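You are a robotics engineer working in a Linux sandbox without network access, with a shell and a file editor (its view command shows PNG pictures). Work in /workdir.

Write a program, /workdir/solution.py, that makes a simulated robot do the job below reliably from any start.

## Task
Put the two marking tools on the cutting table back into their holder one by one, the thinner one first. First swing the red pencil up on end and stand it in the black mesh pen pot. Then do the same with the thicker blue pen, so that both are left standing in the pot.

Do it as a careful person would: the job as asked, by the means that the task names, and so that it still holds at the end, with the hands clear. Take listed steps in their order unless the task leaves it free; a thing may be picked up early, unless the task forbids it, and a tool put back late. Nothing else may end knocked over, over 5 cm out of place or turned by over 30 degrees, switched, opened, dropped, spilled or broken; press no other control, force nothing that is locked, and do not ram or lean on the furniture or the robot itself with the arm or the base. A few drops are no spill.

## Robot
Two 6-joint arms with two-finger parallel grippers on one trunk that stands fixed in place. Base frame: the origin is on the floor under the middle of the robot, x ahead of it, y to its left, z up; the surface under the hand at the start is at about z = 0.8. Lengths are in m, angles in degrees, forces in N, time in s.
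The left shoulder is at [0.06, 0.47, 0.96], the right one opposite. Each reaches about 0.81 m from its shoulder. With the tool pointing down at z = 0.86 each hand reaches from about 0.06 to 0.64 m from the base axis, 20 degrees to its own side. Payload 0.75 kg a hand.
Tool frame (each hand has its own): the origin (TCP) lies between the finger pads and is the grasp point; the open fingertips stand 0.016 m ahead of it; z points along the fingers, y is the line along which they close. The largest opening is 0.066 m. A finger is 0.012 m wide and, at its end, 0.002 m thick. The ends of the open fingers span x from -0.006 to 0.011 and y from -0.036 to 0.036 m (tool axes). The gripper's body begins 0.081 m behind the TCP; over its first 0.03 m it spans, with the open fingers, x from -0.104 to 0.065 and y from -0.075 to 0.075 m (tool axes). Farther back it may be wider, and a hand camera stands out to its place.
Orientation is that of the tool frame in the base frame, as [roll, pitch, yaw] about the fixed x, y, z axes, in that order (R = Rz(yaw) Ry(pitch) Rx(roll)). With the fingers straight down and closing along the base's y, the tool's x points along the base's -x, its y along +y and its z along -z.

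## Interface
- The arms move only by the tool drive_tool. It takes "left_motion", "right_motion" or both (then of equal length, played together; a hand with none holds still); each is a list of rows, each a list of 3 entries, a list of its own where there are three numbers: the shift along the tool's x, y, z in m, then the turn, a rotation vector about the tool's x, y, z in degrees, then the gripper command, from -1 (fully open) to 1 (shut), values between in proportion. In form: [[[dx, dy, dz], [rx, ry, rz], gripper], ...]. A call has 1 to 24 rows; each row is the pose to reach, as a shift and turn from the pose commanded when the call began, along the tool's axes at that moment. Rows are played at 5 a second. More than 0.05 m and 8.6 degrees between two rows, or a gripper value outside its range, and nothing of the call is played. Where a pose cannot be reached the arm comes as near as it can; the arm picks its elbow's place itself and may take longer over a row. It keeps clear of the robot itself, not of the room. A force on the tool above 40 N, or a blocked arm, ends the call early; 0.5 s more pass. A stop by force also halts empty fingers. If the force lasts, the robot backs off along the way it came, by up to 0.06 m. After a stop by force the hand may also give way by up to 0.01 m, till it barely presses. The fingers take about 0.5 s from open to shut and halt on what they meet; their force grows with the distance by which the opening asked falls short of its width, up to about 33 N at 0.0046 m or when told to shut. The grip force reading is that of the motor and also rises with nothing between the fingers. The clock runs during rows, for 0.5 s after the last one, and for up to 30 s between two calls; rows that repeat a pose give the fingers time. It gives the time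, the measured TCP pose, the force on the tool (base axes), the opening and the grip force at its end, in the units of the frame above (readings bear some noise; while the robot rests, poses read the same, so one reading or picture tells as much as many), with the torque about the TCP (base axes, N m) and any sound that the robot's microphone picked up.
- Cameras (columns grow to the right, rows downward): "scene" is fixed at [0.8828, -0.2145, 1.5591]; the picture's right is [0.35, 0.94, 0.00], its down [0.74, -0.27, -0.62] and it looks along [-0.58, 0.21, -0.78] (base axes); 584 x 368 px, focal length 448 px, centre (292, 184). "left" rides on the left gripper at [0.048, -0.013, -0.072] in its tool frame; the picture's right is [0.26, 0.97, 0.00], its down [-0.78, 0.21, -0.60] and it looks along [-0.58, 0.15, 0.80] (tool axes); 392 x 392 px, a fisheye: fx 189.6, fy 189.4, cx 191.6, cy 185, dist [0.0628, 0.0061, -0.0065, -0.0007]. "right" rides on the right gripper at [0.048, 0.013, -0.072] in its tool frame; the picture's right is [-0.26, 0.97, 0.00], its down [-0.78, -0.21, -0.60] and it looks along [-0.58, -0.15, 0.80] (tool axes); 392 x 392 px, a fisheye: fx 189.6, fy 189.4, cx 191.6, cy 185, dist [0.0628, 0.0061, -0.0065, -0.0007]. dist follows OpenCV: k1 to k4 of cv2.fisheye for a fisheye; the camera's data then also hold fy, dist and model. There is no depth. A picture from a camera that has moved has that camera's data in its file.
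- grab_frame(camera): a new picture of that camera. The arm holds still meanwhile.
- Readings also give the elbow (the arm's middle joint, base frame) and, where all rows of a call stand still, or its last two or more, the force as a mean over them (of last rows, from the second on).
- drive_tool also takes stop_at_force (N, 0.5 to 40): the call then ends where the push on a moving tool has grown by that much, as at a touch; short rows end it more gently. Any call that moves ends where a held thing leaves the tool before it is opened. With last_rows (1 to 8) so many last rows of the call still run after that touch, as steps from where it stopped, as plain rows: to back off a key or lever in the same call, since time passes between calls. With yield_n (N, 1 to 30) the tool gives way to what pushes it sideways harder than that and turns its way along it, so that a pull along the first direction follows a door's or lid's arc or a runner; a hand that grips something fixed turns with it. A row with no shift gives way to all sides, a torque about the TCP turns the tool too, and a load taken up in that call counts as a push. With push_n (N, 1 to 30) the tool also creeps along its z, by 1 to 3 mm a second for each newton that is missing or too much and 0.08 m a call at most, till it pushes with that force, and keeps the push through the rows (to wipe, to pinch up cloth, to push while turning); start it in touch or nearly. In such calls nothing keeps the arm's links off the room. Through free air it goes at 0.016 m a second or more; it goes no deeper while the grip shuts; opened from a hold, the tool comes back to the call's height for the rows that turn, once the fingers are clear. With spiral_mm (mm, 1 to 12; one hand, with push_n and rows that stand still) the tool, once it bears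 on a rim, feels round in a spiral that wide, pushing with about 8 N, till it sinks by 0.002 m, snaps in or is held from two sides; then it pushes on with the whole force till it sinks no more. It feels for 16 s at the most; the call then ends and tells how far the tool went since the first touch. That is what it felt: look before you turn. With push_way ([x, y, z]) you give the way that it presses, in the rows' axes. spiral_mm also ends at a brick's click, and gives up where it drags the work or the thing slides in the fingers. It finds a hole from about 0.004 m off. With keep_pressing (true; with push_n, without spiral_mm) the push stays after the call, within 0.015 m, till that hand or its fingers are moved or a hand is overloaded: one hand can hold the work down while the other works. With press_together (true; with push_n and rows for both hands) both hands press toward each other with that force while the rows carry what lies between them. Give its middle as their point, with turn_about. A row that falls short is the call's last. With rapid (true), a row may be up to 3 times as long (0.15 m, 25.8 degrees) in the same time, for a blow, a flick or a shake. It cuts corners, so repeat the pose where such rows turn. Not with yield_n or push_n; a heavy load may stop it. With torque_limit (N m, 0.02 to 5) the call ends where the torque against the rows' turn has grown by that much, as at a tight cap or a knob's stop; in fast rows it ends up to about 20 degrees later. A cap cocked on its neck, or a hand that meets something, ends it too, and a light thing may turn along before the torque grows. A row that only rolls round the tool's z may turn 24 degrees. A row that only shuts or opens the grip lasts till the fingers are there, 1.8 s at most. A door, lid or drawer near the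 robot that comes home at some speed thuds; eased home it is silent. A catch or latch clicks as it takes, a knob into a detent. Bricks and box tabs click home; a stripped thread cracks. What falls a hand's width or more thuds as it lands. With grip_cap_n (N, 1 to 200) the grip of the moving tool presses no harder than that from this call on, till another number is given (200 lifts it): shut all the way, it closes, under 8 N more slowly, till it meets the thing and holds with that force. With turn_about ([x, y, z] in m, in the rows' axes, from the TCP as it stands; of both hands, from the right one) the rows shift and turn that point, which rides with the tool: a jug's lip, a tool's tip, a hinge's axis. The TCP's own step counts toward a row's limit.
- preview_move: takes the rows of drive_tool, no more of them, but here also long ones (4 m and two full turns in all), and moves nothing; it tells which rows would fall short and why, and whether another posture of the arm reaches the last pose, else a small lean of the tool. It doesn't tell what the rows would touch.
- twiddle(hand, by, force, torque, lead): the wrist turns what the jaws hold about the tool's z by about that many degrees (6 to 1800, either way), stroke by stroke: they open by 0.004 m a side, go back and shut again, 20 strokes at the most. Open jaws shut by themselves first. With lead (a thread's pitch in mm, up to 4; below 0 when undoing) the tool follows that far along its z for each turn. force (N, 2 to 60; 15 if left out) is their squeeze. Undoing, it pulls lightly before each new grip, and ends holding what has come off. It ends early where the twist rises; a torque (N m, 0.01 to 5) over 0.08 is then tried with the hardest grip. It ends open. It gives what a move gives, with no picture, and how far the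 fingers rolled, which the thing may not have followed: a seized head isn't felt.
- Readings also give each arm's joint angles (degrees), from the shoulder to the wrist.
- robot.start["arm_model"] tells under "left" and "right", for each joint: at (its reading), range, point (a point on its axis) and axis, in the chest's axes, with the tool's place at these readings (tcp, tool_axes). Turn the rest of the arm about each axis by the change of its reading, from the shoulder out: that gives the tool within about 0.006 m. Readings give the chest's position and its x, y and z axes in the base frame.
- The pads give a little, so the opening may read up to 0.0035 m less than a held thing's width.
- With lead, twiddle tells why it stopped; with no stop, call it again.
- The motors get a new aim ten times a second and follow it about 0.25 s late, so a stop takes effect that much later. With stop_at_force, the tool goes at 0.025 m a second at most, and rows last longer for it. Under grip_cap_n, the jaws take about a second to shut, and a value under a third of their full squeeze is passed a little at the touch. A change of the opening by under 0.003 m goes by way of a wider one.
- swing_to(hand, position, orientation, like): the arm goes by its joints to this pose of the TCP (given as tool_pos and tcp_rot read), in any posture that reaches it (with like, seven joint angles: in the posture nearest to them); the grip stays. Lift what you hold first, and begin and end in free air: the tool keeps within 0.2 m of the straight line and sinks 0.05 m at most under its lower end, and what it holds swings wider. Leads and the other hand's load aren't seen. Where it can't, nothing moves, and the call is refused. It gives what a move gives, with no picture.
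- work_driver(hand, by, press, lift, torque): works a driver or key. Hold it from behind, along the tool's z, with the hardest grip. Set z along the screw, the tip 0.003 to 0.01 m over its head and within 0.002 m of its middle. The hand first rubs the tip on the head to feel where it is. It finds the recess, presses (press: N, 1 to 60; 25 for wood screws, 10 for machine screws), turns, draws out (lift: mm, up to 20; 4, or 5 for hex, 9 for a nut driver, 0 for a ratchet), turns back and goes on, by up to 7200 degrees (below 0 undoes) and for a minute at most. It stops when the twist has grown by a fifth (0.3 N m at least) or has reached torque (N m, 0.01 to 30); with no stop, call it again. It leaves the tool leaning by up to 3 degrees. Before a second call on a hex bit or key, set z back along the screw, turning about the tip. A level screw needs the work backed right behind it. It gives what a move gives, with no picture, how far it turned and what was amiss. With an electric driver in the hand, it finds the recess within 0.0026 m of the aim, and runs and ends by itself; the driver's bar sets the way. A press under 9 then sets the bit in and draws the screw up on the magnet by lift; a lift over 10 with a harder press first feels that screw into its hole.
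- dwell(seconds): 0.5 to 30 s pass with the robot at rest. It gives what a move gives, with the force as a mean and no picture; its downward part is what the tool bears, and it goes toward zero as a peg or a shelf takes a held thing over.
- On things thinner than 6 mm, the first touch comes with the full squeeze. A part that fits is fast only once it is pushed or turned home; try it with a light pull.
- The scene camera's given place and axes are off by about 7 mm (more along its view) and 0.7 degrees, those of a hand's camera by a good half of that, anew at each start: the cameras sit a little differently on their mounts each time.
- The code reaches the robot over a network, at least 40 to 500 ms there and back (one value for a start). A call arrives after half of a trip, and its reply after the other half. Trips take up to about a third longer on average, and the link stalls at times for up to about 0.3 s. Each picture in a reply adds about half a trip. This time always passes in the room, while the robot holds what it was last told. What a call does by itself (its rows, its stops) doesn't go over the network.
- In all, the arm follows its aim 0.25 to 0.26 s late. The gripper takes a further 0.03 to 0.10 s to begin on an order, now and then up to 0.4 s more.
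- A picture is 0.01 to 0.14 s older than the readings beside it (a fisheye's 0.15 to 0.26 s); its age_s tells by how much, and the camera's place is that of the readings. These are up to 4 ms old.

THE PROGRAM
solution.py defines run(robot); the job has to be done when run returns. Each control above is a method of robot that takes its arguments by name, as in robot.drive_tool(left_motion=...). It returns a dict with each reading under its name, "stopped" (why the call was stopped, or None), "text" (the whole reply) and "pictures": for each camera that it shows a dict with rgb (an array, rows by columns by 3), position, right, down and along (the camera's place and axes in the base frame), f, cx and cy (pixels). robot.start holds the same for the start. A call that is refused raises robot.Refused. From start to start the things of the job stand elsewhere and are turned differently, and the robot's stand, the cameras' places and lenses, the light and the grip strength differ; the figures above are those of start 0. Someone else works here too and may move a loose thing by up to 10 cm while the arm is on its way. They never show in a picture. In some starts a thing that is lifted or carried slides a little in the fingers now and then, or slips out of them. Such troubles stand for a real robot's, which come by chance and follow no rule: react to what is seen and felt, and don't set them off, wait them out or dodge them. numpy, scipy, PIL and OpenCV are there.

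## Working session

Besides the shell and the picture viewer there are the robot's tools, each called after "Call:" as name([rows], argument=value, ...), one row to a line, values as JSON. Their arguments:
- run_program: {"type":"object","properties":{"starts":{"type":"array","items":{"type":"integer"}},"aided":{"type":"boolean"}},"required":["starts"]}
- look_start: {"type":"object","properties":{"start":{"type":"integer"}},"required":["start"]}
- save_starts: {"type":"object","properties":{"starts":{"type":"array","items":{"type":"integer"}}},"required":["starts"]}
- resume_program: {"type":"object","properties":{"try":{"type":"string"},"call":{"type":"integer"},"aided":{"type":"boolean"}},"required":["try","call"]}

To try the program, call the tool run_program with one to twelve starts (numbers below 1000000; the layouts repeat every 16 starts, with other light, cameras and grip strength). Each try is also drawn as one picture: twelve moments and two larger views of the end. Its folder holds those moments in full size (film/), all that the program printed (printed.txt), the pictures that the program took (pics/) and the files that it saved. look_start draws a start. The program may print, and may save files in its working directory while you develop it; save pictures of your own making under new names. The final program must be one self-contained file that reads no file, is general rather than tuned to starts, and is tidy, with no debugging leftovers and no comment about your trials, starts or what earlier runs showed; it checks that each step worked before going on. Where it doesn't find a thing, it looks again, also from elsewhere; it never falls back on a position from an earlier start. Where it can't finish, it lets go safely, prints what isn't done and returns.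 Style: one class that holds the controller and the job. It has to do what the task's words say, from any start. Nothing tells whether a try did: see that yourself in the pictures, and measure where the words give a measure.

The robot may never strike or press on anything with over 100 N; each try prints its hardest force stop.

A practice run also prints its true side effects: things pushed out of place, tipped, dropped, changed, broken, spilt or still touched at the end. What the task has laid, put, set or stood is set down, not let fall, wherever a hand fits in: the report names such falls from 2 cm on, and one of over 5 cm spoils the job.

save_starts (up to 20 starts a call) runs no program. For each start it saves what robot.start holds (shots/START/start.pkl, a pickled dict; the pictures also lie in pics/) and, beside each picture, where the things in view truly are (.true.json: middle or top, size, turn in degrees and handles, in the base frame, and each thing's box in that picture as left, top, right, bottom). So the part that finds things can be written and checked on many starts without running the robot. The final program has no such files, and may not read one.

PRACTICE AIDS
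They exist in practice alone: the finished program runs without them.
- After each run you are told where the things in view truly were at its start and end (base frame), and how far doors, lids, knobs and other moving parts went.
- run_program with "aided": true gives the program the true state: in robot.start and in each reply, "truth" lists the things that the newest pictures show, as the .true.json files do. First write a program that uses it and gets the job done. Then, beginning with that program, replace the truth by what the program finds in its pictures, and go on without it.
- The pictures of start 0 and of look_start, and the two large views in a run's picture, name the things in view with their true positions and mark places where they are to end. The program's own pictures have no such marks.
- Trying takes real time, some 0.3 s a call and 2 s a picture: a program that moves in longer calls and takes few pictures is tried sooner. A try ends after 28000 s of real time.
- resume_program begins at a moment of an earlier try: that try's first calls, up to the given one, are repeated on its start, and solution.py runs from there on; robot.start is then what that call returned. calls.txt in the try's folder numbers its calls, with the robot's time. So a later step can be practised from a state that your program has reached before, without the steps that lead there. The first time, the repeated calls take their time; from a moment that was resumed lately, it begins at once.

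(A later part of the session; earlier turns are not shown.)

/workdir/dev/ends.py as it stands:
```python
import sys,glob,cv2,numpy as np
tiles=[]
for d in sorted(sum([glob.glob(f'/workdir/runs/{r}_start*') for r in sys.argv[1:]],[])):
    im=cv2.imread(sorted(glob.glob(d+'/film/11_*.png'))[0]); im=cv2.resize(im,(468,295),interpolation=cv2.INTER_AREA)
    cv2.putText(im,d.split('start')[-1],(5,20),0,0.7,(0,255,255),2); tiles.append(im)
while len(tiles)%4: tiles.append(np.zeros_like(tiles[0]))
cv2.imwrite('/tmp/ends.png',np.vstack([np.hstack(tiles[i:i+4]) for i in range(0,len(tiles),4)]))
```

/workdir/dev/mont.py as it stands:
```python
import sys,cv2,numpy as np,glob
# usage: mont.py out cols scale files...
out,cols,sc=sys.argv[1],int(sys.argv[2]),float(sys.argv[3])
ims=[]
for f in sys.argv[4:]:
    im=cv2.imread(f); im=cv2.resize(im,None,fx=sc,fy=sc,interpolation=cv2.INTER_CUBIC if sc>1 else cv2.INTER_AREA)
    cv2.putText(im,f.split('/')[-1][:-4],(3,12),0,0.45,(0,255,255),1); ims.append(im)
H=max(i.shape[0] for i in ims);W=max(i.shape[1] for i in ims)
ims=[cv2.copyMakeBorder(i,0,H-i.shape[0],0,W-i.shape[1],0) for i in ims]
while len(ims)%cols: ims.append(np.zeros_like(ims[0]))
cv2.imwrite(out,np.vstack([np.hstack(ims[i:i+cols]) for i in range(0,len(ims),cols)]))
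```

View /tmp/ends.png

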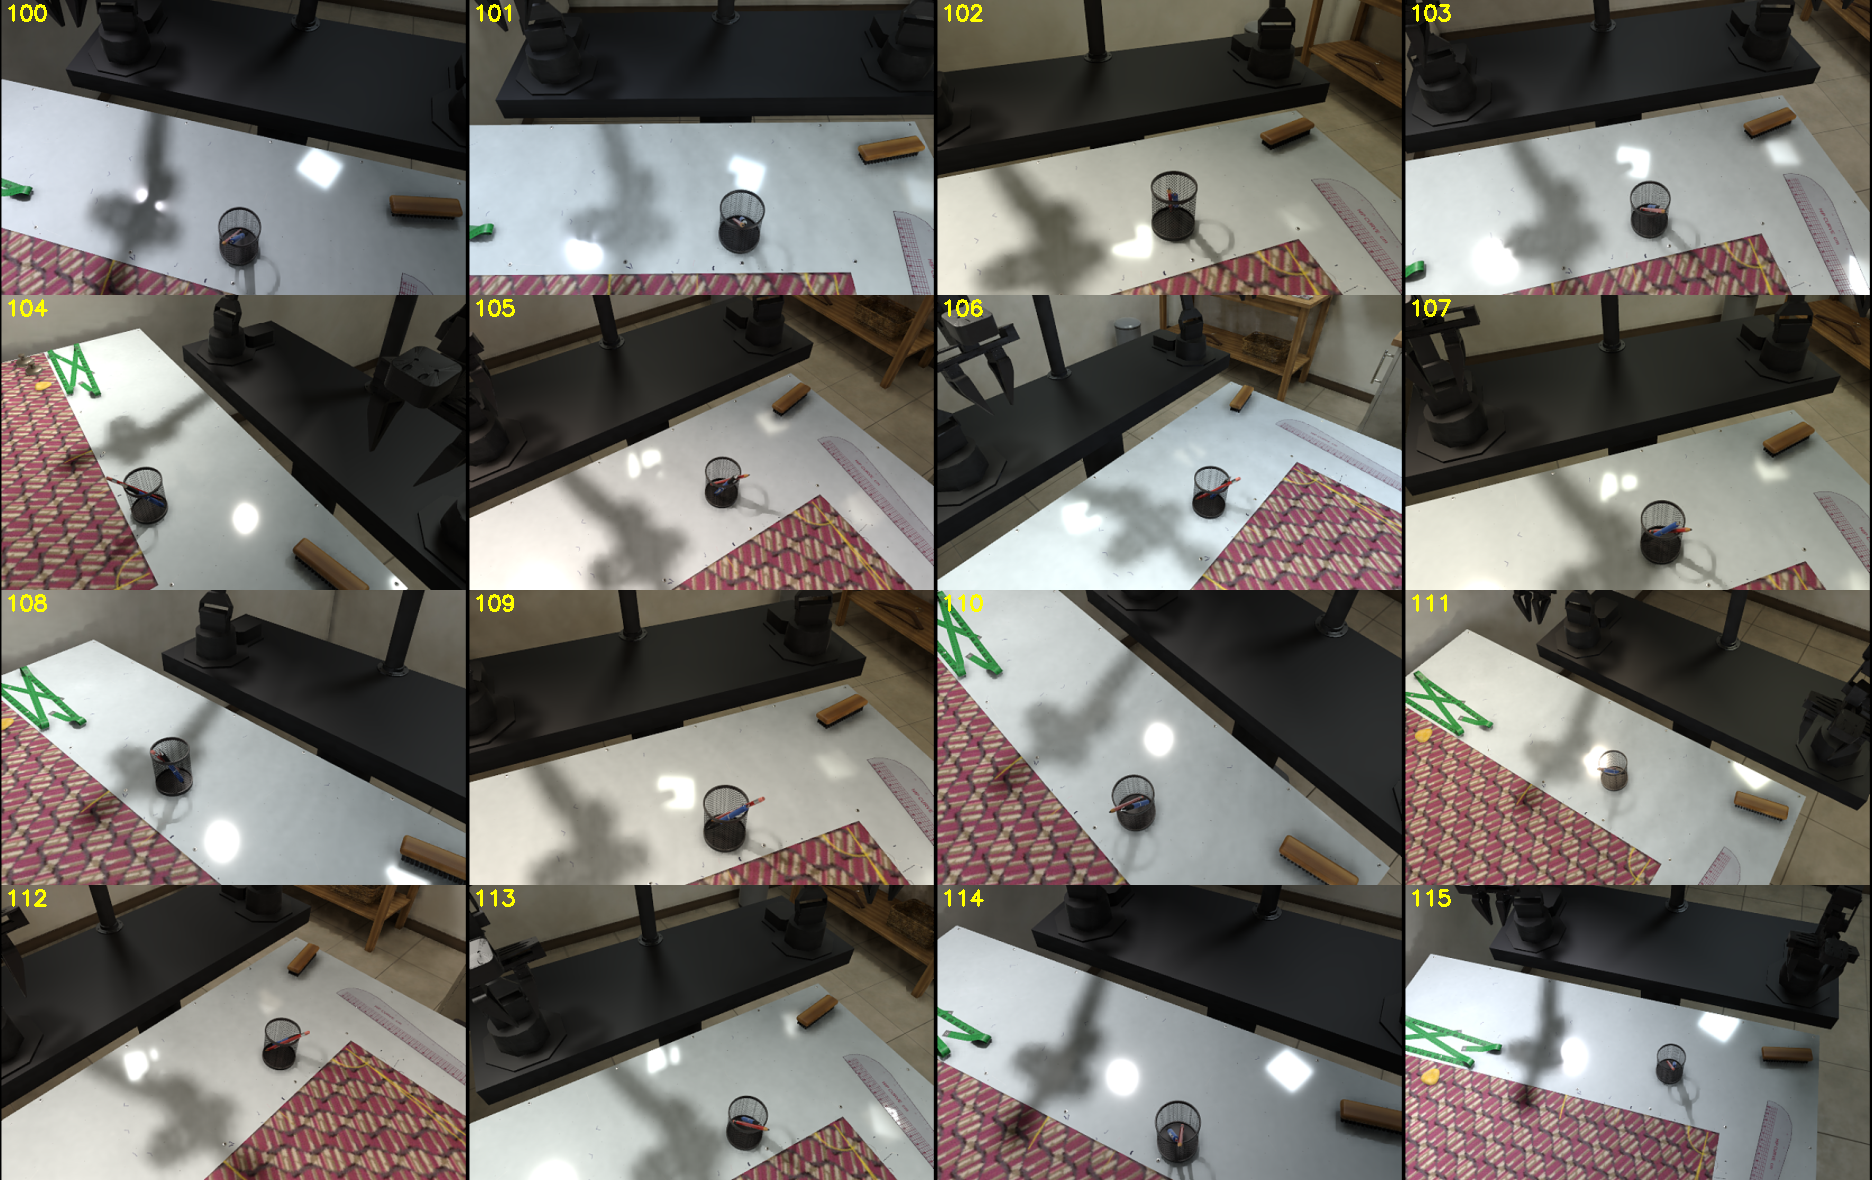

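Call:
run_program(starts=[2001,3018,4035,5052,6069,7086,8103,9120,10137,11154,12171,13188])

```text
start 2001: the program ran to its end; ended at 307 s after 183 calls; force stops 0; side effects: none; picture: runs/014_start2001/film.png
truly, at the start (base frame, m): pencil middle [0.335, 0.044, 0.804], turned 36.0 degrees; pen pot top [0.551, -0.081, 0.804], turned -17.0 degrees; pen middle [0.474, -0.172, 0.805], turned 170.0 degrees; clothes brush middle [0.34, 0.305, 0.816], turned -78.0 degrees; pen pot middle [0.551, -0.081, 0.849], turned -17.0 degrees
truly, at the end (base frame, m): pencil middle [0.567, -0.088, 0.876], turned 3.0 degrees; pen pot top [0.551, -0.081, 0.804], turned -17.0 degrees; pen middle [0.558, -0.076, 0.863], turned -3.0 degrees; clothes brush middle [0.34, 0.305, 0.816], turned -78.0 degrees
the pencil is not in the left fingers
the pen is not in the right fingers
The pencil stands in the pot.
The pen stands in the pot.

start 3018: the program ran to its end; ended at 156 s after 125 calls; force stops 0; side effects: none; picture: runs/014_start3018/film.png
truly, at the start (base frame, m): pencil middle [0.416, 0.191, 0.804], turned 142.0 degrees; pen pot top [0.578, -0.1, 0.804], turned -95.0 degrees; pen middle [0.6, -0.216, 0.805], turned 161.0 degrees; clothes brush middle [0.39, 0.355, 0.816], turned -78.0 degrees; pen pot middle [0.578, -0.1, 0.849], turned -95.0 degrees
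truly, at the end (base frame, m): pencil middle [0.592, -0.106, 0.875], turned 173.0 degrees; pen pot top [0.578, -0.1, 0.804], turned -95.0 degrees; pen middle [0.587, -0.093, 0.863], turned -18.0 degrees; clothes brush middle [0.39, 0.355, 0.816], turned -78.0 degrees
The pencil stands in the pot.
The pen stands in the pot.

start 4035: the program ran to its end; ended at 143 s after 102 calls; force stops 0; side effects: none; picture: runs/014_start4035/film.png
truly, at the start (base frame, m): pencil middle [0.584, 0.193, 0.804], turned -98.0 degrees; pen pot top [0.477, 0.123, 0.804], turned 135.0 degrees; pen middle [0.409, -0.135, 0.805], turned 120.0 degrees; pen pot middle [0.477, 0.123, 0.849], turned 135.0 degrees; clothes brush middle [0.34, 0.455, 0.816], turned -78.0 degrees
truly, at the end (base frame, m): pencil middle [0.489, 0.132, 0.875], turned -158.0 degrees; pen pot top [0.477, 0.123, 0.804], turned 135.0 degrees; pen middle [0.488, 0.117, 0.865], turned -134.0 degrees; clothes brush middle [0.34, 0.455, 0.816], turned -78.0 degrees; pen pot middle [0.477, 0.123, 0.849], turned 135.0 degrees
The pencil stands in the pot.
The pen stands in the pot.

start 5052: the program ran to its end; ended at 149 s after 117 calls; force stops 0; side effects: none; picture: runs/014_start5052/film.png
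truly, at the start (base frame, m): pencil middle [0.514, 0.089, 0.804], turned 44.0 degrees; pen middle [0.568, -0.308, 0.805], turned -61.0 degrees; pen pot middle [0.515, -0.163, 0.849], turned -23.0 degrees; clothes brush middle [0.34, 0.355, 0.816], turned -78.0 degrees
truly, at the end (base frame, m): pencil middle [0.528, -0.155, 0.875], turned -136.0 degrees; pen pot top [0.515, -0.163, 0.804], turned -23.0 degrees; pen middle [0.524, -0.142, 0.872], turned 13.0 degrees; clothes brush middle [0.34, 0.355, 0.816], turned -78.0 degrees; pen pot middle [0.515, -0.163, 0.849], turned -23.0 degrees
The pencil stands in the pot.
The pen stands in the pot.

start 6069: the program ran to its end; ended at 148 s after 111 calls; force stops 0; side effects: none; picture: runs/014_start6069/film.png
truly, at the start (base frame, m): pencil middle [0.418, 0.154, 0.804], turned -172.0 degrees; pen pot top [0.546, -0.006, 0.804], turned -75.0 degrees; pen middle [0.482, -0.28, 0.805], turned -121.0 degrees; pen pot middle [0.546, -0.006, 0.849], turned -75.0 degrees; clothes brush middle [0.34, 0.355, 0.816], turned -78.0 degrees
truly, at the end (base frame, m): pencil middle [0.554, 0.01, 0.876], turned 32.0 degrees; pen pot top [0.546, -0.006, 0.804], turned -75.0 degrees; pen middle [0.557, -0.008, 0.864], turned 49.0 degrees; clothes brush middle [0.34, 0.355, 0.816], turned -78.0 degrees
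The pencil stands in the pot.
The pen stands in the pot.

start 7086: the program ran to its end; ended at 167 s after 119 calls; force stops 0; side effects: none; picture: runs/014_start7086/film.png
truly, at the start (base frame, m): pencil middle [0.319, 0.158, 0.804], turned 36.0 degrees; pen middle [0.509, -0.18, 0.805], turned -104.0 degrees; pen pot middle [0.521, 0.03, 0.849], turned -32.0 degrees; clothes brush middle [0.34, 0.355, 0.816], turned -78.0 degrees
truly, at the end (base frame, m): pencil middle [0.538, 0.028, 0.876], turned 14.0 degrees; pen pot top [0.521, 0.03, 0.804], turned -32.0 degrees; pen middle [0.528, 0.041, 0.864], turned -1.0 degrees; clothes brush middle [0.34, 0.355, 0.816], turned -78.0 degrees
The pencil stands in the pot.
The pen stands in the pot.

start 8103: the program ran to its end; ended at 243 s after 155 calls; force stops 0; side effects: none; picture: runs/014_start8103/film.png
truly, at the start (base frame, m): pencil middle [0.451, 0.094, 0.804], turned 152.0 degrees; pen pot top [0.54, -0.031, 0.804], turned 179.0 degrees; pen middle [0.536, -0.159, 0.805], turned 163.0 degrees; pen pot middle [0.54, -0.031, 0.849], turned 179.0 degrees; clothes brush middle [0.34, 0.355, 0.816], turned -78.0 degrees
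truly, at the end (base frame, m): pencil middle [0.558, -0.036, 0.876], turned 10.0 degrees; pen pot top [0.54, -0.031, 0.804], turned 179.0 degrees; pen middle [0.545, -0.023, 0.863], turned 11.0 degrees; clothes brush middle [0.34, 0.355, 0.816], turned -78.0 degrees
the left arm was stopped: stopped in row 6 (left hand): the held thing left the tool; the commanded pose is now the measured one
The pencil stands in the pot.
The pen stands in the pot.

start 9120: the program ran to its end; ended at 140 s after 105 calls; force stops 0; side effects: none; picture: runs/014_start9120/film.png
truly, at the start (base frame, m): pencil middle [0.457, 0.178, 0.804], turned 149.0 degrees; pen middle [0.502, -0.246, 0.805], turned 155.0 degrees; pen pot middle [0.53, 0.022, 0.849], turned 161.0 degrees; clothes brush middle [0.34, 0.355, 0.816], turned -78.0 degrees
truly, at the end (base frame, m): pencil middle [0.547, 0.02, 0.876], turned 10.0 degrees; pen pot top [0.53, 0.022, 0.804], turned 161.0 degrees; pen middle [0.538, 0.032, 0.864], turned -5.0 degrees; clothes brush middle [0.34, 0.355, 0.816], turned -78.0 degrees
The pencil stands in the pot.
The pen stands in the pot.

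start 10137: the program ran to its end; ended at 252 s after 190 calls; force stops 1, the hardest at 40 N; side effects: none; picture: runs/014_start10137/film.png
truly, at the start (base frame, m): pencil middle [0.439, 0.131, 0.804], turned 51.0 degrees; pen pot top [0.493, -0.009, 0.804], turned 131.0 degrees; pen middle [0.527, -0.152, 0.805], turned 176.0 degrees; pen pot middle [0.493, -0.009, 0.849], turned 131.0 degrees; clothes brush middle [0.34, 0.355, 0.816], turned -78.0 degrees
truly, at the end (base frame, m): pencil middle [0.508, -0.005, 0.876], turned 16.0 degrees; pen pot top [0.493, -0.009, 0.804], turned 131.0 degrees; pen middle [0.513, -0.015, 0.87], turned 24.0 degrees; clothes brush middle [0.34, 0.355, 0.816], turned -78.0 degrees
the left arm was stopped: stopped in row 6 (left hand): the held thing left the tool; the commanded pose is now the measured one
the right arm was stopped: stopped in row 1 (right hand): the force on the tool passed its limit at 40 N (the readings are from after the stop); the commanded pose is now the measured one
The pencil stands in the pot.
The pen stands in the pot.

start 11154: the program ran to its end; ended at 191 s after 106 calls; force stops 0; side effects: none; picture: runs/014_start11154/film.png
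truly, at the start (base frame, m): pencil middle [0.436, 0.053, 0.804], turned 97.0 degrees; pen middle [0.477, -0.158, 0.805], turned -20.0 degrees; pen pot middle [0.556, 0.063, 0.849], turned 31.0 degrees; clothes brush middle [0.34, 0.405, 0.816], turned -78.0 degrees
truly, at the end (base frame, m): pencil middle [0.568, 0.077, 0.877], turned 22.0 degrees; pen pot top [0.556, 0.063, 0.804], turned 31.0 degrees; pen middle [0.565, 0.059, 0.863], turned -142.0 degrees
The pencil stands in the pot.
The pen stands in the pot.

start 12171: the program ran to its end; ended at 174 s after 137 calls; force stops 0; side effects: none; picture: runs/014_start12171/film.png
truly, at the start (base frame, m): pencil middle [0.368, 0.042, 0.804], turned 54.0 degrees; pen pot top [0.501, -0.109, 0.804], turned 75.0 degrees; pen middle [0.363, -0.278, 0.805], turned -168.0 degrees; pen pot middle [0.501, -0.109, 0.849], turned 75.0 degrees; clothes brush middle [0.34, 0.305, 0.816], turned -78.0 degrees
truly, at the end (base frame, m): pencil middle [0.517, -0.116, 0.876], turned 2.0 degrees; pen pot top [0.501, -0.109, 0.804], turned 75.0 degrees; pen middle [0.505, -0.102, 0.863], turned 177.0 degrees; clothes brush middle [0.34, 0.305, 0.816], turned -78.0 degrees
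the pencil is not in the left fingers
The pencil stands in the pot.
The pen stands in the pot.

start 13188: the program ran to its end; ended at 167 s after 108 calls; force stops 0; side effects: none; picture: runs/014_start13188/film.png
truly, at the start (base frame, m): pencil middle [0.347, 0.159, 0.804], turned -13.0 degrees; pen pot top [0.529, -0.013, 0.804], turned -48.0 degrees; pen middle [0.546, -0.235, 0.805], turned 127.0 degrees; clothes brush middle [0.34, 0.355, 0.816], turned -78.0 degrees; pen pot middle [0.529, -0.013, 0.849], turned -48.0 degrees
truly, at the end (base frame, m): pencil middle [0.541, -0.001, 0.876], turned 22.0 degrees; pen pot top [0.529, -0.013, 0.804], turned -48.0 degrees; pen middle [0.538, -0.018, 0.864], turned 31.0 degrees; clothes brush middle [0.34, 0.355, 0.816], turned -78.0 degrees
The pencil stands in the pot.
The pen stands in the pot.
```

```bash
cd /workdir; for s in 2001 12171 10137; do echo == $s; awk '{printf "%s:%s:%s ", $1,$2,substr($4,1,2)} END{print ""}' runs/014_start$s/calls.txt | cut -c1-1900; done; python dev/mont.py /tmp/m.png 1 1 runs/014_start10137/film.png >/dev/null 2>&1; cmp solution.py dev/sol_final1.py && echo same
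```

```text
== 2001
1:0.9:sw 2:2.0:sw 3:2.4:gr 4:6.4:dr 5:8.7:dr 6:9.2:gr 7:11.5:dr 8:11.9:gr 9:13.6:dr 10:14.0:gr 11:15.5:dr 12:16.8:dr 13:18.1:dr 14:19.4:dr 15:20.6:dr 16:21.9:dr 17:23.2:dr 18:24.4:dr 19:25.7:dr 20:27.0:dr 21:28.3:dr 22:29.6:dr 23:30.9:dr 24:31.4:gr 25:33.3:dr 26:34.6:dr 27:35.9:dr 28:37.2:dr 29:38.9:dr 30:41.0:dr 31:42.6:dr 32:44.5:dr 33:44.9:gr 34:49.9:dr 35:54.0:dr 36:54.3:gr 37:59.1:dr 38:63.0:dr 39:63.4:gr 40:67.9:dr 41:68.3:gr 42:69.4:gr 43:74.9:dr 44:75.2:gr 45:77.6:dr 46:78.0:gr 47:79.7:dr 48:80.1:gr 49:81.6:dr 50:82.9:dr 51:84.2:dr 52:85.5:dr 53:86.8:dr 54:88.1:dr 55:89.4:dr 56:90.7:dr 57:91.9:dr 58:93.2:dr 59:94.5:dr 60:95.7:dr 61:96.1:gr 62:98.0:dr 63:99.3:dr 64:100.5:dr 65:101.8:dr 66:103.5:dr 67:105.6:dr 68:106.0:gr 69:110.5:dr 70:112.2:dr 71:115.7:dr 72:116.1:gr 73:116.6:gr 74:118.7:dr 75:120.0:dr 76:120.4:gr 77:121.0:gr 78:123.2:dr 79:123.6:gr 80:124.1:gr 81:127.1:dr 82:129.0:dr 83:131.1:dr 84:133.1:dr 85:134.8:dr 86:135.2:gr 87:138.9:dr 88:143.8:dr 89:145.5:dr 90:145.8:gr 91:150.5:dr 92:150.9:gr 93:152.0:gr 94:156.7:dr 95:161.9:dr 96:163.8:dr 97:164.2:gr 98:166.5:dr 99:166.8:gr 100:168.6:dr 101:169.2:gr 102:170.6:dr 103:171.9:dr 104:173.1:dr 105:174.4:dr 106:175.7:dr 107:177.0:dr 108:178.3:dr 109:179.5:dr 110:180.8:dr 111:182.1:dr 112:183.4:dr 113:184.7:dr 114:185.1:gr 115:186.9:dr 116:188.2:dr 117:189.5:dr 118:190.7:dr 119:192.4:dr 120:194.5:dr 121:196.2:dr 122:198.0:dr 123:198.5:gr 124:203.8:dr 125:205.7:dr 126:210.0:dr 127:210.4:gr 128:215.1:dr 129:218.8:dr 130:219.2:gr 131:223.6:dr 132:224.0:gr 133:225.1:gr 134:230.6:dr 135:232.5:dr 136:232.8:gr 137:235.1:dr 138:235.5:gr 139:237.4:dr 140:237.7:gr 141:239.3:dr 142:240.6:dr 143:241.8:dr 144:243.2:dr 145:244.4:dr 146:245.7:dr 147:247.0:dr 148:248.3:dr 149:249.6:dr 150:250.8:dr 151:252.1:dr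 152:253.4:dr 153:253.8:gr 154:255.6:dr 155:256.9:dr 156:258.2:dr 157:259.5:dr 158:261.2:dr 159:263.3:dr 160:263.6:
== 12171
1:0.8:sw 2:1.6:sw 3:1.7:gr 4:5.1:dr 5:7.8:dr 6:7.8:gr 7:9.8:dr 8:9.8:gr 9:11.1:dr 10:11.2:gr 11:12.3:dr 12:13.3:dr 13:14.3:dr 14:15.3:dr 15:16.3:dr 16:17.2:dr 17:18.2:dr 18:19.2:dr 19:20.2:dr 20:20.3:gr 21:21.8:dr 22:22.8:dr 23:23.8:dr 24:24.8:dr 25:26.1:dr 26:27.7:dr 27:29.1:dr 28:30.7:dr 29:30.8:gr 30:35.1:dr 31:39.5:dr 32:39.5:gr 33:44.3:dr 34:47.7:dr 35:47.8:gr 36:52.0:dr 37:52.0:gr 38:52.8:gr 39:58.2:dr 40:58.2:gr 41:60.2:dr 42:60.2:gr 43:61.5:dr 44:61.6:gr 45:62.7:dr 46:63.7:dr 47:64.7:dr 48:65.7:dr 49:66.6:dr 50:67.6:dr 51:68.6:dr 52:69.6:dr 53:70.6:dr 54:71.6:dr 55:71.7:gr 56:73.2:dr 57:74.2:dr 58:75.1:dr 59:76.1:dr 60:77.5:dr 61:79.3:dr 62:79.4:gr 63:83.7:dr 64:85.1:dr 65:88.0:dr 66:88.0:gr 67:88.2:gr 68:89.7:dr 69:89.8:gr 70:89.9:gr 71:91.7:dr 72:92.7:dr 73:92.7:gr 74:92.9:gr 75:95.4:dr 76:97.0:dr 77:98.4:dr 78:100.2:dr 79:101.4:dr 80:101.5:gr 81:104.3:dr 82:109.0:dr 83:110.6:dr 84:110.7:gr 85:111.2:gr 86:114.9:dr 87:115.0:gr 88:116.8:dr 89:116.9:gr 90:118.2:dr 91:118.3:gr 92:119.4:dr 93:120.4:dr 94:121.4:dr 95:122.4:dr 96:123.3:dr 97:124.3:dr 98:125.3:dr 99:126.3:dr 100:127.3:dr 101:128.3:dr 102:129.3:dr 103:130.2:dr 104:130.3:gr 105:131.6:dr 106:132.6:dr 107:133.6:dr 108:134.6:dr 109:136.0:dr 110:137.8:dr 111:137.8:gr 112:139.5:dr 113:143.7:dr 114:147.7:dr 115:147.8:gr 116:147.9:gr 117:149.4:dr 118:150.4:dr 119:151.4:dr 120:151.5:gr 121:151.6:gr 122:153.3:dr 123:154.3:dr 124:154.4:gr 125:154.5:gr 126:156.8:dr 127:158.4:dr 128:159.8:dr 129:161.6:dr 130:163.0:dr 131:163.1:gr 132:167.1:dr 133:171.8:dr 134:172.8:dr 135:172.8:gr 136:173.3:gr 137:173.8:gr 
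== 10137
1:0.8:sw 2:1.6:sw 3:1.6:gr 4:5.8:dr 5:8.8:dr 6:8.9:gr 7:10.8:dr 8:10.8:gr 9:12.1:dr 10:12.2:gr 11:14.1:dr 12:15.4:dr 13:15.5:gr 14:17.3:dr 15:17.4:gr 16:18.7:dr 17:18.7:gr 18:19.8:dr 19:20.8:dr 20:21.7:dr 21:22.7:dr 22:23.6:dr 23:24.6:dr 24:25.6:dr 25:26.6:dr 26:27.5:dr 27:28.5:dr 28:29.4:dr 29:30.4:dr 30:30.5:gr 31:31.9:dr 32:32.9:dr 33:33.9:dr 34:34.8:dr 35:36.2:dr 36:38.3:dr 37:39.1:sw 38:40.4:dr 39:42.0:dr 40:42.1:gr 41:45.8:dr 42:49.8:dr 43:49.9:gr 44:54.4:dr 45:58.3:dr 46:58.3:gr 47:62.9:dr 48:62.9:gr 49:63.6:gr 50:68.0:dr 51:68.0:gr 52:69.9:dr 53:70.0:gr 54:71.3:dr 55:71.3:gr 56:72.4:dr 57:73.4:dr 58:74.3:dr 59:75.3:dr 60:76.3:dr 61:77.2:dr 62:78.2:dr 63:79.2:dr 64:80.2:dr 65:81.1:dr 66:82.1:dr 67:83.0:dr 68:83.1:gr 69:84.6:dr 70:85.5:dr 71:86.5:dr 72:87.5:dr 73:88.8:dr 74:90.6:dr 75:90.7:gr 76:95.6:dr 77:96.7:dr 78:98.7:dr 79:102.1:dr 80:102.2:gr 81:102.3:gr 82:103.8:dr 83:104.8:dr 84:104.9:gr 85:105.0:gr 86:106.7:dr 87:107.7:dr 88:107.8:gr 89:108.0:gr 90:110.5:dr 91:112.0:dr 92:113.8:dr 93:115.6:dr 94:116.8:dr 95:116.8:gr 96:120.3:dr 97:125.0:dr 98:126.1:dr 99:126.2:gr 100:126.7:gr 101:131.9:dr 102:133.7:dr 103:133.8:gr 104:135.6:dr 105:135.7:gr 106:136.9:dr 107:137.0:gr 108:138.1:dr 109:139.0:dr 110:140.0:dr 111:140.9:dr 112:141.9:dr 113:142.9:dr 114:143.8:dr 115:144.8:dr 116:145.8:dr 117:146.7:dr 118:146.8:gr 119:148.2:dr 120:149.2:dr 121:150.3:dr 122:151.2:dr 123:152.1:dr 124:152.9:sw 125:154.3:dr 126:156.7:dr 127:156.7:gr 128:161.4:dr 129:163.2:dr 130:167.0:dr 131:167.1:gr 132:171.5:dr 133:175.3:dr 134:175.4:gr 135:179.8:dr 136:179.8:gr 137:180.6:gr 138:185.6:dr 139:187.4:dr 140:187.4:gr 141:189.3:dr 142:189.3:gr 143:190.6:dr 144:190.7:gr 145:191.7:dr 146:192.7:dr 147:193.6:dr 148:194.6:dr 149:195.6:dr 150:196.5:dr 151:197.5:dr 152:198.4:dr 153:199.4:dr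 154:200.4:dr 155:201.3:dr 156:201.4:gr 157:202.9:dr 158:203.8:dr 159:204.8:dr 160:205.8:dr 161:207.1:dr
same
```

View /workdir/runs/014_start10137/film.png

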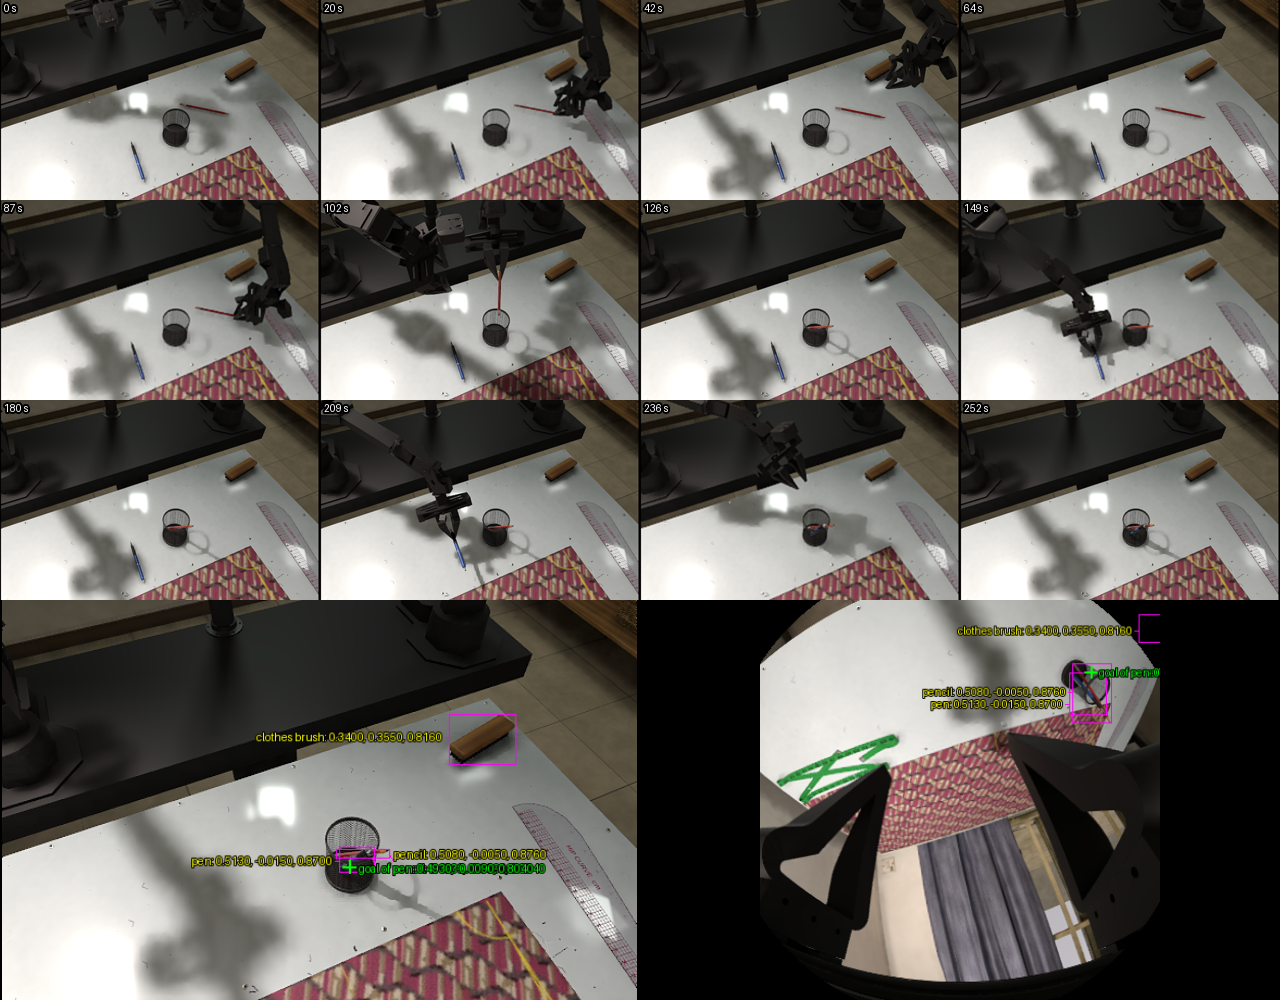

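Call:
run_program(starts=[20006,21000,22013,23023,24009,25004,26002,27011,28014,29003,30001,31015])

```text
start 20006: the program ran to its end; ended at 165 s after 117 calls; force stops 0; side effects: none; picture: runs/015_start20006/film.png
truly, at the start (base frame, m): pencil middle [0.512, 0.184, 0.804], turned 137.0 degrees; pen middle [0.507, -0.159, 0.805], turned 112.0 degrees; pen pot middle [0.518, -0.008, 0.849], turned 131.0 degrees; clothes brush middle [0.34, 0.355, 0.816], turned -78.0 degrees
truly, at the end (base frame, m): pencil middle [0.533, -0.011, 0.875], turned -175.0 degrees; pen pot top [0.518, -0.008, 0.804], turned 131.0 degrees; pen middle [0.522, -0.001, 0.863], turned -179.0 degrees; clothes brush middle [0.34, 0.355, 0.816], turned -78.0 degrees
The pencil stands in the pot.
The pen stands in the pot.

start 21000: the program ran to its end; ended at 152 s after 117 calls; force stops 0; side effects: none; picture: runs/015_start21000/film.png
truly, at the start (base frame, m): pencil middle [0.44, 0.23, 0.804], turned -171.0 degrees; pen middle [0.37, -0.147, 0.805], turned -6.0 degrees; pen pot middle [0.569, 0.021, 0.849], turned -111.0 degrees; clothes brush middle [0.34, 0.355, 0.816], turned -78.0 degrees
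truly, at the end (base frame, m): pencil middle [0.585, 0.018, 0.876], turned 7.0 degrees; pen pot top [0.569, 0.021, 0.804], turned -111.0 degrees; pen middle [0.577, 0.03, 0.863], turned -6.0 degrees; clothes brush middle [0.34, 0.355, 0.816], turned -78.0 degrees
The pencil stands in the pot.
The pen stands in the pot.

start 22013: the program ran to its end; ended at 156 s after 112 calls; force stops 0; side effects: none; picture: runs/015_start22013/film.png
truly, at the start (base frame, m): pencil middle [0.411, 0.292, 0.804], turned 95.0 degrees; pen pot top [0.555, -0.014, 0.804], turned 170.0 degrees; pen middle [0.358, -0.214, 0.805], turned 128.0 degrees; pen pot middle [0.555, -0.014, 0.849], turned 170.0 degrees; clothes brush middle [0.34, 0.405, 0.816], turned -78.0 degrees
truly, at the end (base frame, m): pencil middle [0.553, -0.029, 0.875], turned 78.0 degrees; pen pot top [0.555, -0.014, 0.804], turned 170.0 degrees; pen middle [0.555, -0.004, 0.863], turned -153.0 degrees; clothes brush middle [0.34, 0.405, 0.816], turned -78.0 degrees
The pencil stands in the pot.
The pen stands in the pot.

start 23023: the program ran to its end; ended at 152 s after 116 calls; force stops 0; side effects: none; picture: runs/015_start23023/film.png
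truly, at the start (base frame, m): pencil middle [0.497, 0.091, 0.804], turned 70.0 degrees; pen pot top [0.48, -0.05, 0.804], turned -90.0 degrees; pen middle [0.5, -0.157, 0.805], turned 159.0 degrees; clothes brush middle [0.34, 0.355, 0.816], turned -78.0 degrees; pen pot middle [0.48, -0.05, 0.849], turned -90.0 degrees
truly, at the end (base frame, m): pencil middle [0.498, -0.053, 0.876], turned 15.0 degrees; pen pot top [0.48, -0.05, 0.804], turned -90.0 degrees; pen middle [0.485, -0.038, 0.864], turned 177.0 degrees; clothes brush middle [0.34, 0.355, 0.816], turned -78.0 degrees
The pencil stands in the pot.
The pen stands in the pot.

start 24009: the program ran to its end; ended at 142 s after 105 calls; force stops 0; side effects: none; picture: runs/015_start24009/film.png
truly, at the start (base frame, m): pencil middle [0.439, 0.131, 0.804], turned 51.0 degrees; pen pot top [0.493, -0.009, 0.804], turned 131.0 degrees; pen middle [0.527, -0.152, 0.805], turned 176.0 degrees; pen pot middle [0.493, -0.009, 0.849], turned 131.0 degrees; clothes brush middle [0.34, 0.355, 0.816], turned -78.0 degrees
truly, at the end (base frame, m): pencil middle [0.508, -0.003, 0.876], turned 15.0 degrees; pen pot top [0.493, -0.009, 0.804], turned 131.0 degrees; pen middle [0.514, -0.014, 0.87], turned 29.0 degrees; clothes brush middle [0.34, 0.355, 0.816], turned -78.0 degrees
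The pencil stands in the pot.
The pen stands in the pot.

start 25004: the program ran to its end; ended at 185 s after 120 calls; force stops 0; side effects: none; picture: runs/015_start25004/film.png
truly, at the start (base frame, m): pencil middle [0.514, 0.089, 0.804], turned 44.0 degrees; pen pot top [0.515, -0.163, 0.804], turned -23.0 degrees; pen middle [0.568, -0.308, 0.805], turned -61.0 degrees; pen pot middle [0.515, -0.163, 0.849], turned -23.0 degrees; clothes brush middle [0.34, 0.355, 0.816], turned -78.0 degrees
truly, at the end (base frame, m): pencil middle [0.53, -0.157, 0.875], turned -143.0 degrees; pen pot top [0.515, -0.163, 0.804], turned -23.0 degrees; pen middle [0.528, -0.144, 0.871], turned 10.0 degrees; clothes brush middle [0.34, 0.355, 0.816], turned -78.0 degrees; pen pot middle [0.515, -0.163, 0.849], turned -23.0 degrees
The pencil stands in the pot.
The pen stands in the pot.

start 26002: the program ran to its end; ended at 151 s after 119 calls; force stops 0; side effects: none; picture: runs/015_start26002/film.png
truly, at the start (base frame, m): pencil middle [0.436, 0.053, 0.804], turned 97.0 degrees; pen pot top [0.556, 0.063, 0.804], turned 31.0 degrees; pen middle [0.477, -0.158, 0.805], turned -20.0 degrees; pen pot middle [0.556, 0.063, 0.849], turned 31.0 degrees; clothes brush middle [0.34, 0.405, 0.816], turned -78.0 degrees
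truly, at the end (base frame, m): pencil middle [0.573, 0.057, 0.876], turned -42.0 degrees; pen pot top [0.556, 0.063, 0.804], turned 31.0 degrees; pen middle [0.554, 0.071, 0.863], turned -132.0 degrees; clothes brush middle [0.34, 0.405, 0.816], turned -78.0 degrees
The pencil stands in the pot.
The pen stands in the pot.

start 27011: the program ran to its end; ended at 140 s after 114 calls; force stops 0; side effects: none; picture: runs/015_start27011/film.png
truly, at the start (base frame, m): pencil middle [0.584, 0.193, 0.804], turned -98.0 degrees; pen middle [0.409, -0.135, 0.805], turned 120.0 degrees; pen pot middle [0.477, 0.123, 0.849], turned 135.0 degrees; clothes brush middle [0.34, 0.455, 0.816], turned -78.0 degrees
truly, at the end (base frame, m): pencil middle [0.493, 0.121, 0.875], turned -168.0 degrees; pen pot top [0.477, 0.123, 0.804], turned 135.0 degrees; pen middle [0.481, 0.129, 0.863], turned -171.0 degrees; clothes brush middle [0.34, 0.455, 0.816], turned -78.0 degrees; pen pot middle [0.477, 0.123, 0.849], turned 135.0 degrees
The pencil stands in the pot.
The pen stands in the pot.

start 28014: the program ran to its end; ended at 158 s after 108 calls; force stops 0; side effects: none; picture: runs/015_start28014/film.png
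truly, at the start (base frame, m): pencil middle [0.319, 0.158, 0.804], turned 36.0 degrees; pen pot top [0.521, 0.03, 0.804], turned -32.0 degrees; pen middle [0.509, -0.18, 0.805], turned -104.0 degrees; clothes brush middle [0.34, 0.355, 0.816], turned -78.0 degrees; pen pot middle [0.521, 0.03, 0.849], turned -32.0 degrees
truly, at the end (base frame, m): pencil middle [0.536, 0.036, 0.876], turned 23.0 degrees; pen pot top [0.521, 0.03, 0.804], turned -32.0 degrees; pen middle [0.525, 0.047, 0.866], turned 6.0 degrees; clothes brush middle [0.34, 0.355, 0.816], turned -78.0 degrees
The pencil stands in the pot.
The pen stands in the pot.

start 29003: the program ran to its end; ended at 183 s after 113 calls; force stops 0; side effects: none; picture: runs/015_start29003/film.png
truly, at the start (base frame, m): pencil middle [0.368, 0.042, 0.804], turned 54.0 degrees; pen pot top [0.501, -0.109, 0.804], turned 75.0 degrees; pen middle [0.363, -0.278, 0.805], turned -168.0 degrees; pen pot middle [0.501, -0.109, 0.849], turned 75.0 degrees; clothes brush middle [0.34, 0.305, 0.816], turned -78.0 degrees
truly, at the end (base frame, m): pencil middle [0.515, -0.117, 0.876], turned -16.0 degrees; pen pot top [0.501, -0.109, 0.804], turned 75.0 degrees; pen middle [0.507, -0.105, 0.863], turned 162.0 degrees; clothes brush middle [0.34, 0.305, 0.816], turned -78.0 degrees
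The pencil stands in the pot.
The pen stands in the pot.

start 30001: the program ran to its end; ended at 150 s after 121 calls; force stops 0; side effects: none; picture: runs/015_start30001/film.png
truly, at the start (base frame, m): pencil middle [0.335, 0.044, 0.804], turned 36.0 degrees; pen pot top [0.551, -0.081, 0.804], turned -17.0 degrees; pen middle [0.474, -0.172, 0.805], turned 170.0 degrees; clothes brush middle [0.34, 0.305, 0.816], turned -78.0 degrees; pen pot middle [0.551, -0.081, 0.849], turned -17.0 degrees
truly, at the end (base frame, m): pencil middle [0.568, -0.088, 0.877], turned 7.0 degrees; pen pot top [0.551, -0.081, 0.804], turned -17.0 degrees; pen middle [0.569, -0.072, 0.869], turned -15.0 degrees; clothes brush middle [0.34, 0.305, 0.816], turned -78.0 degrees
The pencil stands in the pot.
The pen stands in the pot.

start 31015: the program ran to its end; ended at 324 s after 189 calls; force stops 0; side effects: none; picture: runs/015_start31015/film.png
truly, at the start (base frame, m): pencil middle [0.451, 0.094, 0.804], turned 152.0 degrees; pen pot top [0.54, -0.031, 0.804], turned 179.0 degrees; pen middle [0.536, -0.159, 0.805], turned 163.0 degrees; clothes brush middle [0.34, 0.355, 0.816], turned -78.0 degrees; pen pot middle [0.54, -0.031, 0.849], turned 179.0 degrees
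truly, at the end (base frame, m): pencil middle [0.557, -0.033, 0.876], turned 6.0 degrees; pen pot top [0.54, -0.029, 0.804], turned 179.0 degrees; pen middle [0.551, -0.016, 0.865], turned -15.0 degrees
the right arm was stopped: stopped in row 6 (right hand): the held thing left the tool; the commanded pose is now the measured one
the pen is not in the right fingers
The pencil stands in the pot.
The pen stands in the pot.
```

```bash
cd /workdir; python dev/ends.py 014 015; awk '{printf "%s:%s:%s ", $1,$2,substr($4,1,2)} END{print ""}' runs/015_start31015/calls.txt | cut -c600-2100; cmp solution.py runs/015_start31015/solution.py && echo "final file is the tested one"; grep -n "#" solution.py; grep -c "^class " solution.py; sed -n '/    def hover/,$p' solution.py | head -75
```

```text
:dr 57:99.3:dr 58:99.8:gr 59:102.2:dr 60:102.6:gr 61:104.3:dr 62:104.7:gr 63:106.3:dr 64:107.6:dr 65:109.0:dr 66:110.3:dr 67:111.7:dr 68:113.0:dr 69:114.2:dr 70:115.6:dr 71:116.9:dr 72:118.3:dr 73:119.6:dr 74:120.0:gr 75:121.8:dr 76:123.2:dr 77:124.5:dr 78:125.8:dr 79:127.6:dr 80:130.0:dr 81:131.1:sw 82:132.9:dr 83:134.8:dr 84:135.2:gr 85:140.4:dr 86:141.9:dr 87:146.1:dr 88:146.5:gr 89:151.2:dr 90:155.4:dr 91:155.8:gr 92:160.7:dr 93:161.1:gr 94:162.3:gr 95:166.2:dr 96:166.7:gr 97:172.2:dr 98:172.6:gr 99:174.9:dr 100:175.2:gr 101:176.9:dr 102:177.3:gr 103:178.8:dr 104:180.1:dr 105:181.4:dr 106:182.7:dr 107:184.0:dr 108:185.3:dr 109:186.6:dr 110:188.0:dr 111:189.3:dr 112:190.6:dr 113:191.9:dr 114:193.3:dr 115:194.5:dr 116:195.0:gr 117:196.9:dr 118:198.1:dr 119:199.4:dr 120:200.7:dr 121:202.4:dr 122:204.6:dr 123:206.3:dr 124:208.2:dr 125:208.5:gr 126:213.7:dr 127:215.4:dr 128:219.5:dr 129:219.9:gr 130:224.7:dr 131:228.8:dr 132:229.2:gr 133:233.9:dr 134:234.4:gr 135:235.5:gr 136:241.1:dr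 137:242.7:dr 138:243.1:gr 139:245.4:dr 140:245.9:gr 141:247.7:dr 142:248.1:gr 143:249.8:dr 144:251.1:dr 145:252.4:dr 146:253.7:dr 147:255.1:dr 148:256.5:dr 149:257.8:dr 150:259.2:dr 151:260.5:dr 152:261.8:dr 153:263.2:dr 154:263.6:gr 155:265.5:dr 156:266.9:dr 157:268.1:dr 158:269.4:dr 159:270.7:dr 160:272.4:dr 161:274.6:dr 162:275.0:gr 163:280.2:dr 164:282.0:dr 165:285.9:dr 166:286.3:gr 167:286.9:gr 168:289.0:dr 169:290.4:dr 170:290.9:gr 171:291.4:gr 172:293.6:dr 173:294.9:dr 174:296.1:dr 175:296.
final file is the tested one
39:# Joint angles, from the shoulder to the wrist.
43:# barrel: where the coloured part begins and ends, from the middle toward the point;
44:# channel: its colour; spare: what stands out beyond the fingers when it is held.
107:        self.pot = None                  # the point on the table under the pot's middle
108:        self.clutter = np.empty((0, 3))  # points on the other things on the table
109:        self.standing = {}               # points on the tools in the pot, from the pot's place
110:        self.views = []                  # what was seen of the pot since it was last worked at
111:        self.away = None                 # the way to lean a tool to leave room for the next
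112:        self.grip = None                 # how the tool in hand is held
114:    # ------------------------------------------------------------------ kinematics
182:    # ---------------------------------------------------------------------- motion
317:    # -------------------------------------------------------------------- planning
537:    # ---------------------------------------------------------------------- vision
651:            # The pen's black grip adjoins the barrel on the side of its point.
797:    # ------------------------------------------------------------------------- job
1
    def hover(self, item, place, grip):
        """Hold the open hand high over the tool, and tell where its camera sees it."""
        hand = grip.hand
        self.rest(OTHER[hand])
        pos, rot = self.pinch_pose(item, place, grip)
        self.arms[hand].opening = FULL_OPENING
        self.swing(hand, pos + HOVER * UP, rot, grip.joints)
        view = self.look(hand)
        if (rings := self.find_pot(view)) is not None:
            self.pot = at_height(rings[0], TABLE_Z)
        place = self.find_lying(view, item, place)
        if place is None:
            raise RuntimeError(f"the {item.name} is not where it seemed to be")
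        return place

    def lined_up(self, item, place, grip, across):
        """Whether the hand is over the tool, within `across` of its line, with room to sink."""
        pos, rot = self.pose(grip.hand)
        goal, goal_rot = self.pinch_pose(item, place, grip)
        room = min(self.pinch_room(at_height(p, goal[2]), goal_rot) for p in (pos, goal))
        return (abs((goal - pos) @ np.cross(UP, place.axis)) < across
                and abs((goal - pos) @ place.axis) < item.spare - 0.008
                and np.linalg.norm(turn_vector(rot.T @ goal_rot)) < 14 and room > 0.002)

    def close_in(self, item, place, grip):
        """Bring the open fingers down round the tool, looking at every stage.

        Gives the place where the tool was seen last and whether the fingers got there.
        """
        hand = grip.hand
        self.arms[hand].opening = PICK_OPENING
        for height in (*STAGES, 0):
            if not self.lined_up(item, place, grip, 0.015 if height else 0.011):
                return place, False
            if height:
                pos, rot = self.pinch_pose(item, place, grip)
                self.settle(hand, pos + height * UP, rot)
            else:
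                self.touch_table(hand)
            seen = self.find_lying(self.look(hand), item, place, self.pose(hand)[0])
            if seen is None:
                return place, False
            place = seen
        return place, self.lined_up(item, place, grip, 0.011)

    def pick_up(self, item, place):
        """Pinch the tool near one end and lift it, following it if it is moved meanwhile."""
        hand = None
        for _ in range(6):
            grip = self.plan_transfer(item, place, hand)
            hand = grip.hand
            place, there = self.close_in(item, self.hover(item, place, grip), grip)
            if there:
                break
            self.rise(hand, TABLE_Z + HOVER)
        else:
            raise RuntimeError(f"the fingers could not be lined up with the {item.name}")
        point_down = grip.foot_way @ place.axis > 0
        grip.bare = item.length / 2 - (item.barrel[1] if point_down else -item.barrel[0])
        grip.home, self.grip = self.pose(hand), grip
        self.set_fingers(hand, NARROW_OPENING)
        self.touch_table(hand)
        self.set_fingers(hand, 0)
        self.check_hold(hand, item)
        self.rise(hand, TABLE_Z + 0.1)
        self.check_hold(hand, item)
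        return grip

    def carry(self, item, grip, pos, rot, near):
        load = np.linspace(grip.foot, grip.foot - item.length * grip.axis, 9)
        self.swing(grip.hand, pos, rot, near, load)

    def present(self, item, grip):
        """Swing the tool upright over the pot, turn the other hand's camera on it, give the plan."""
        hand, watcher = grip.hand, OTHER[grip.hand]
```

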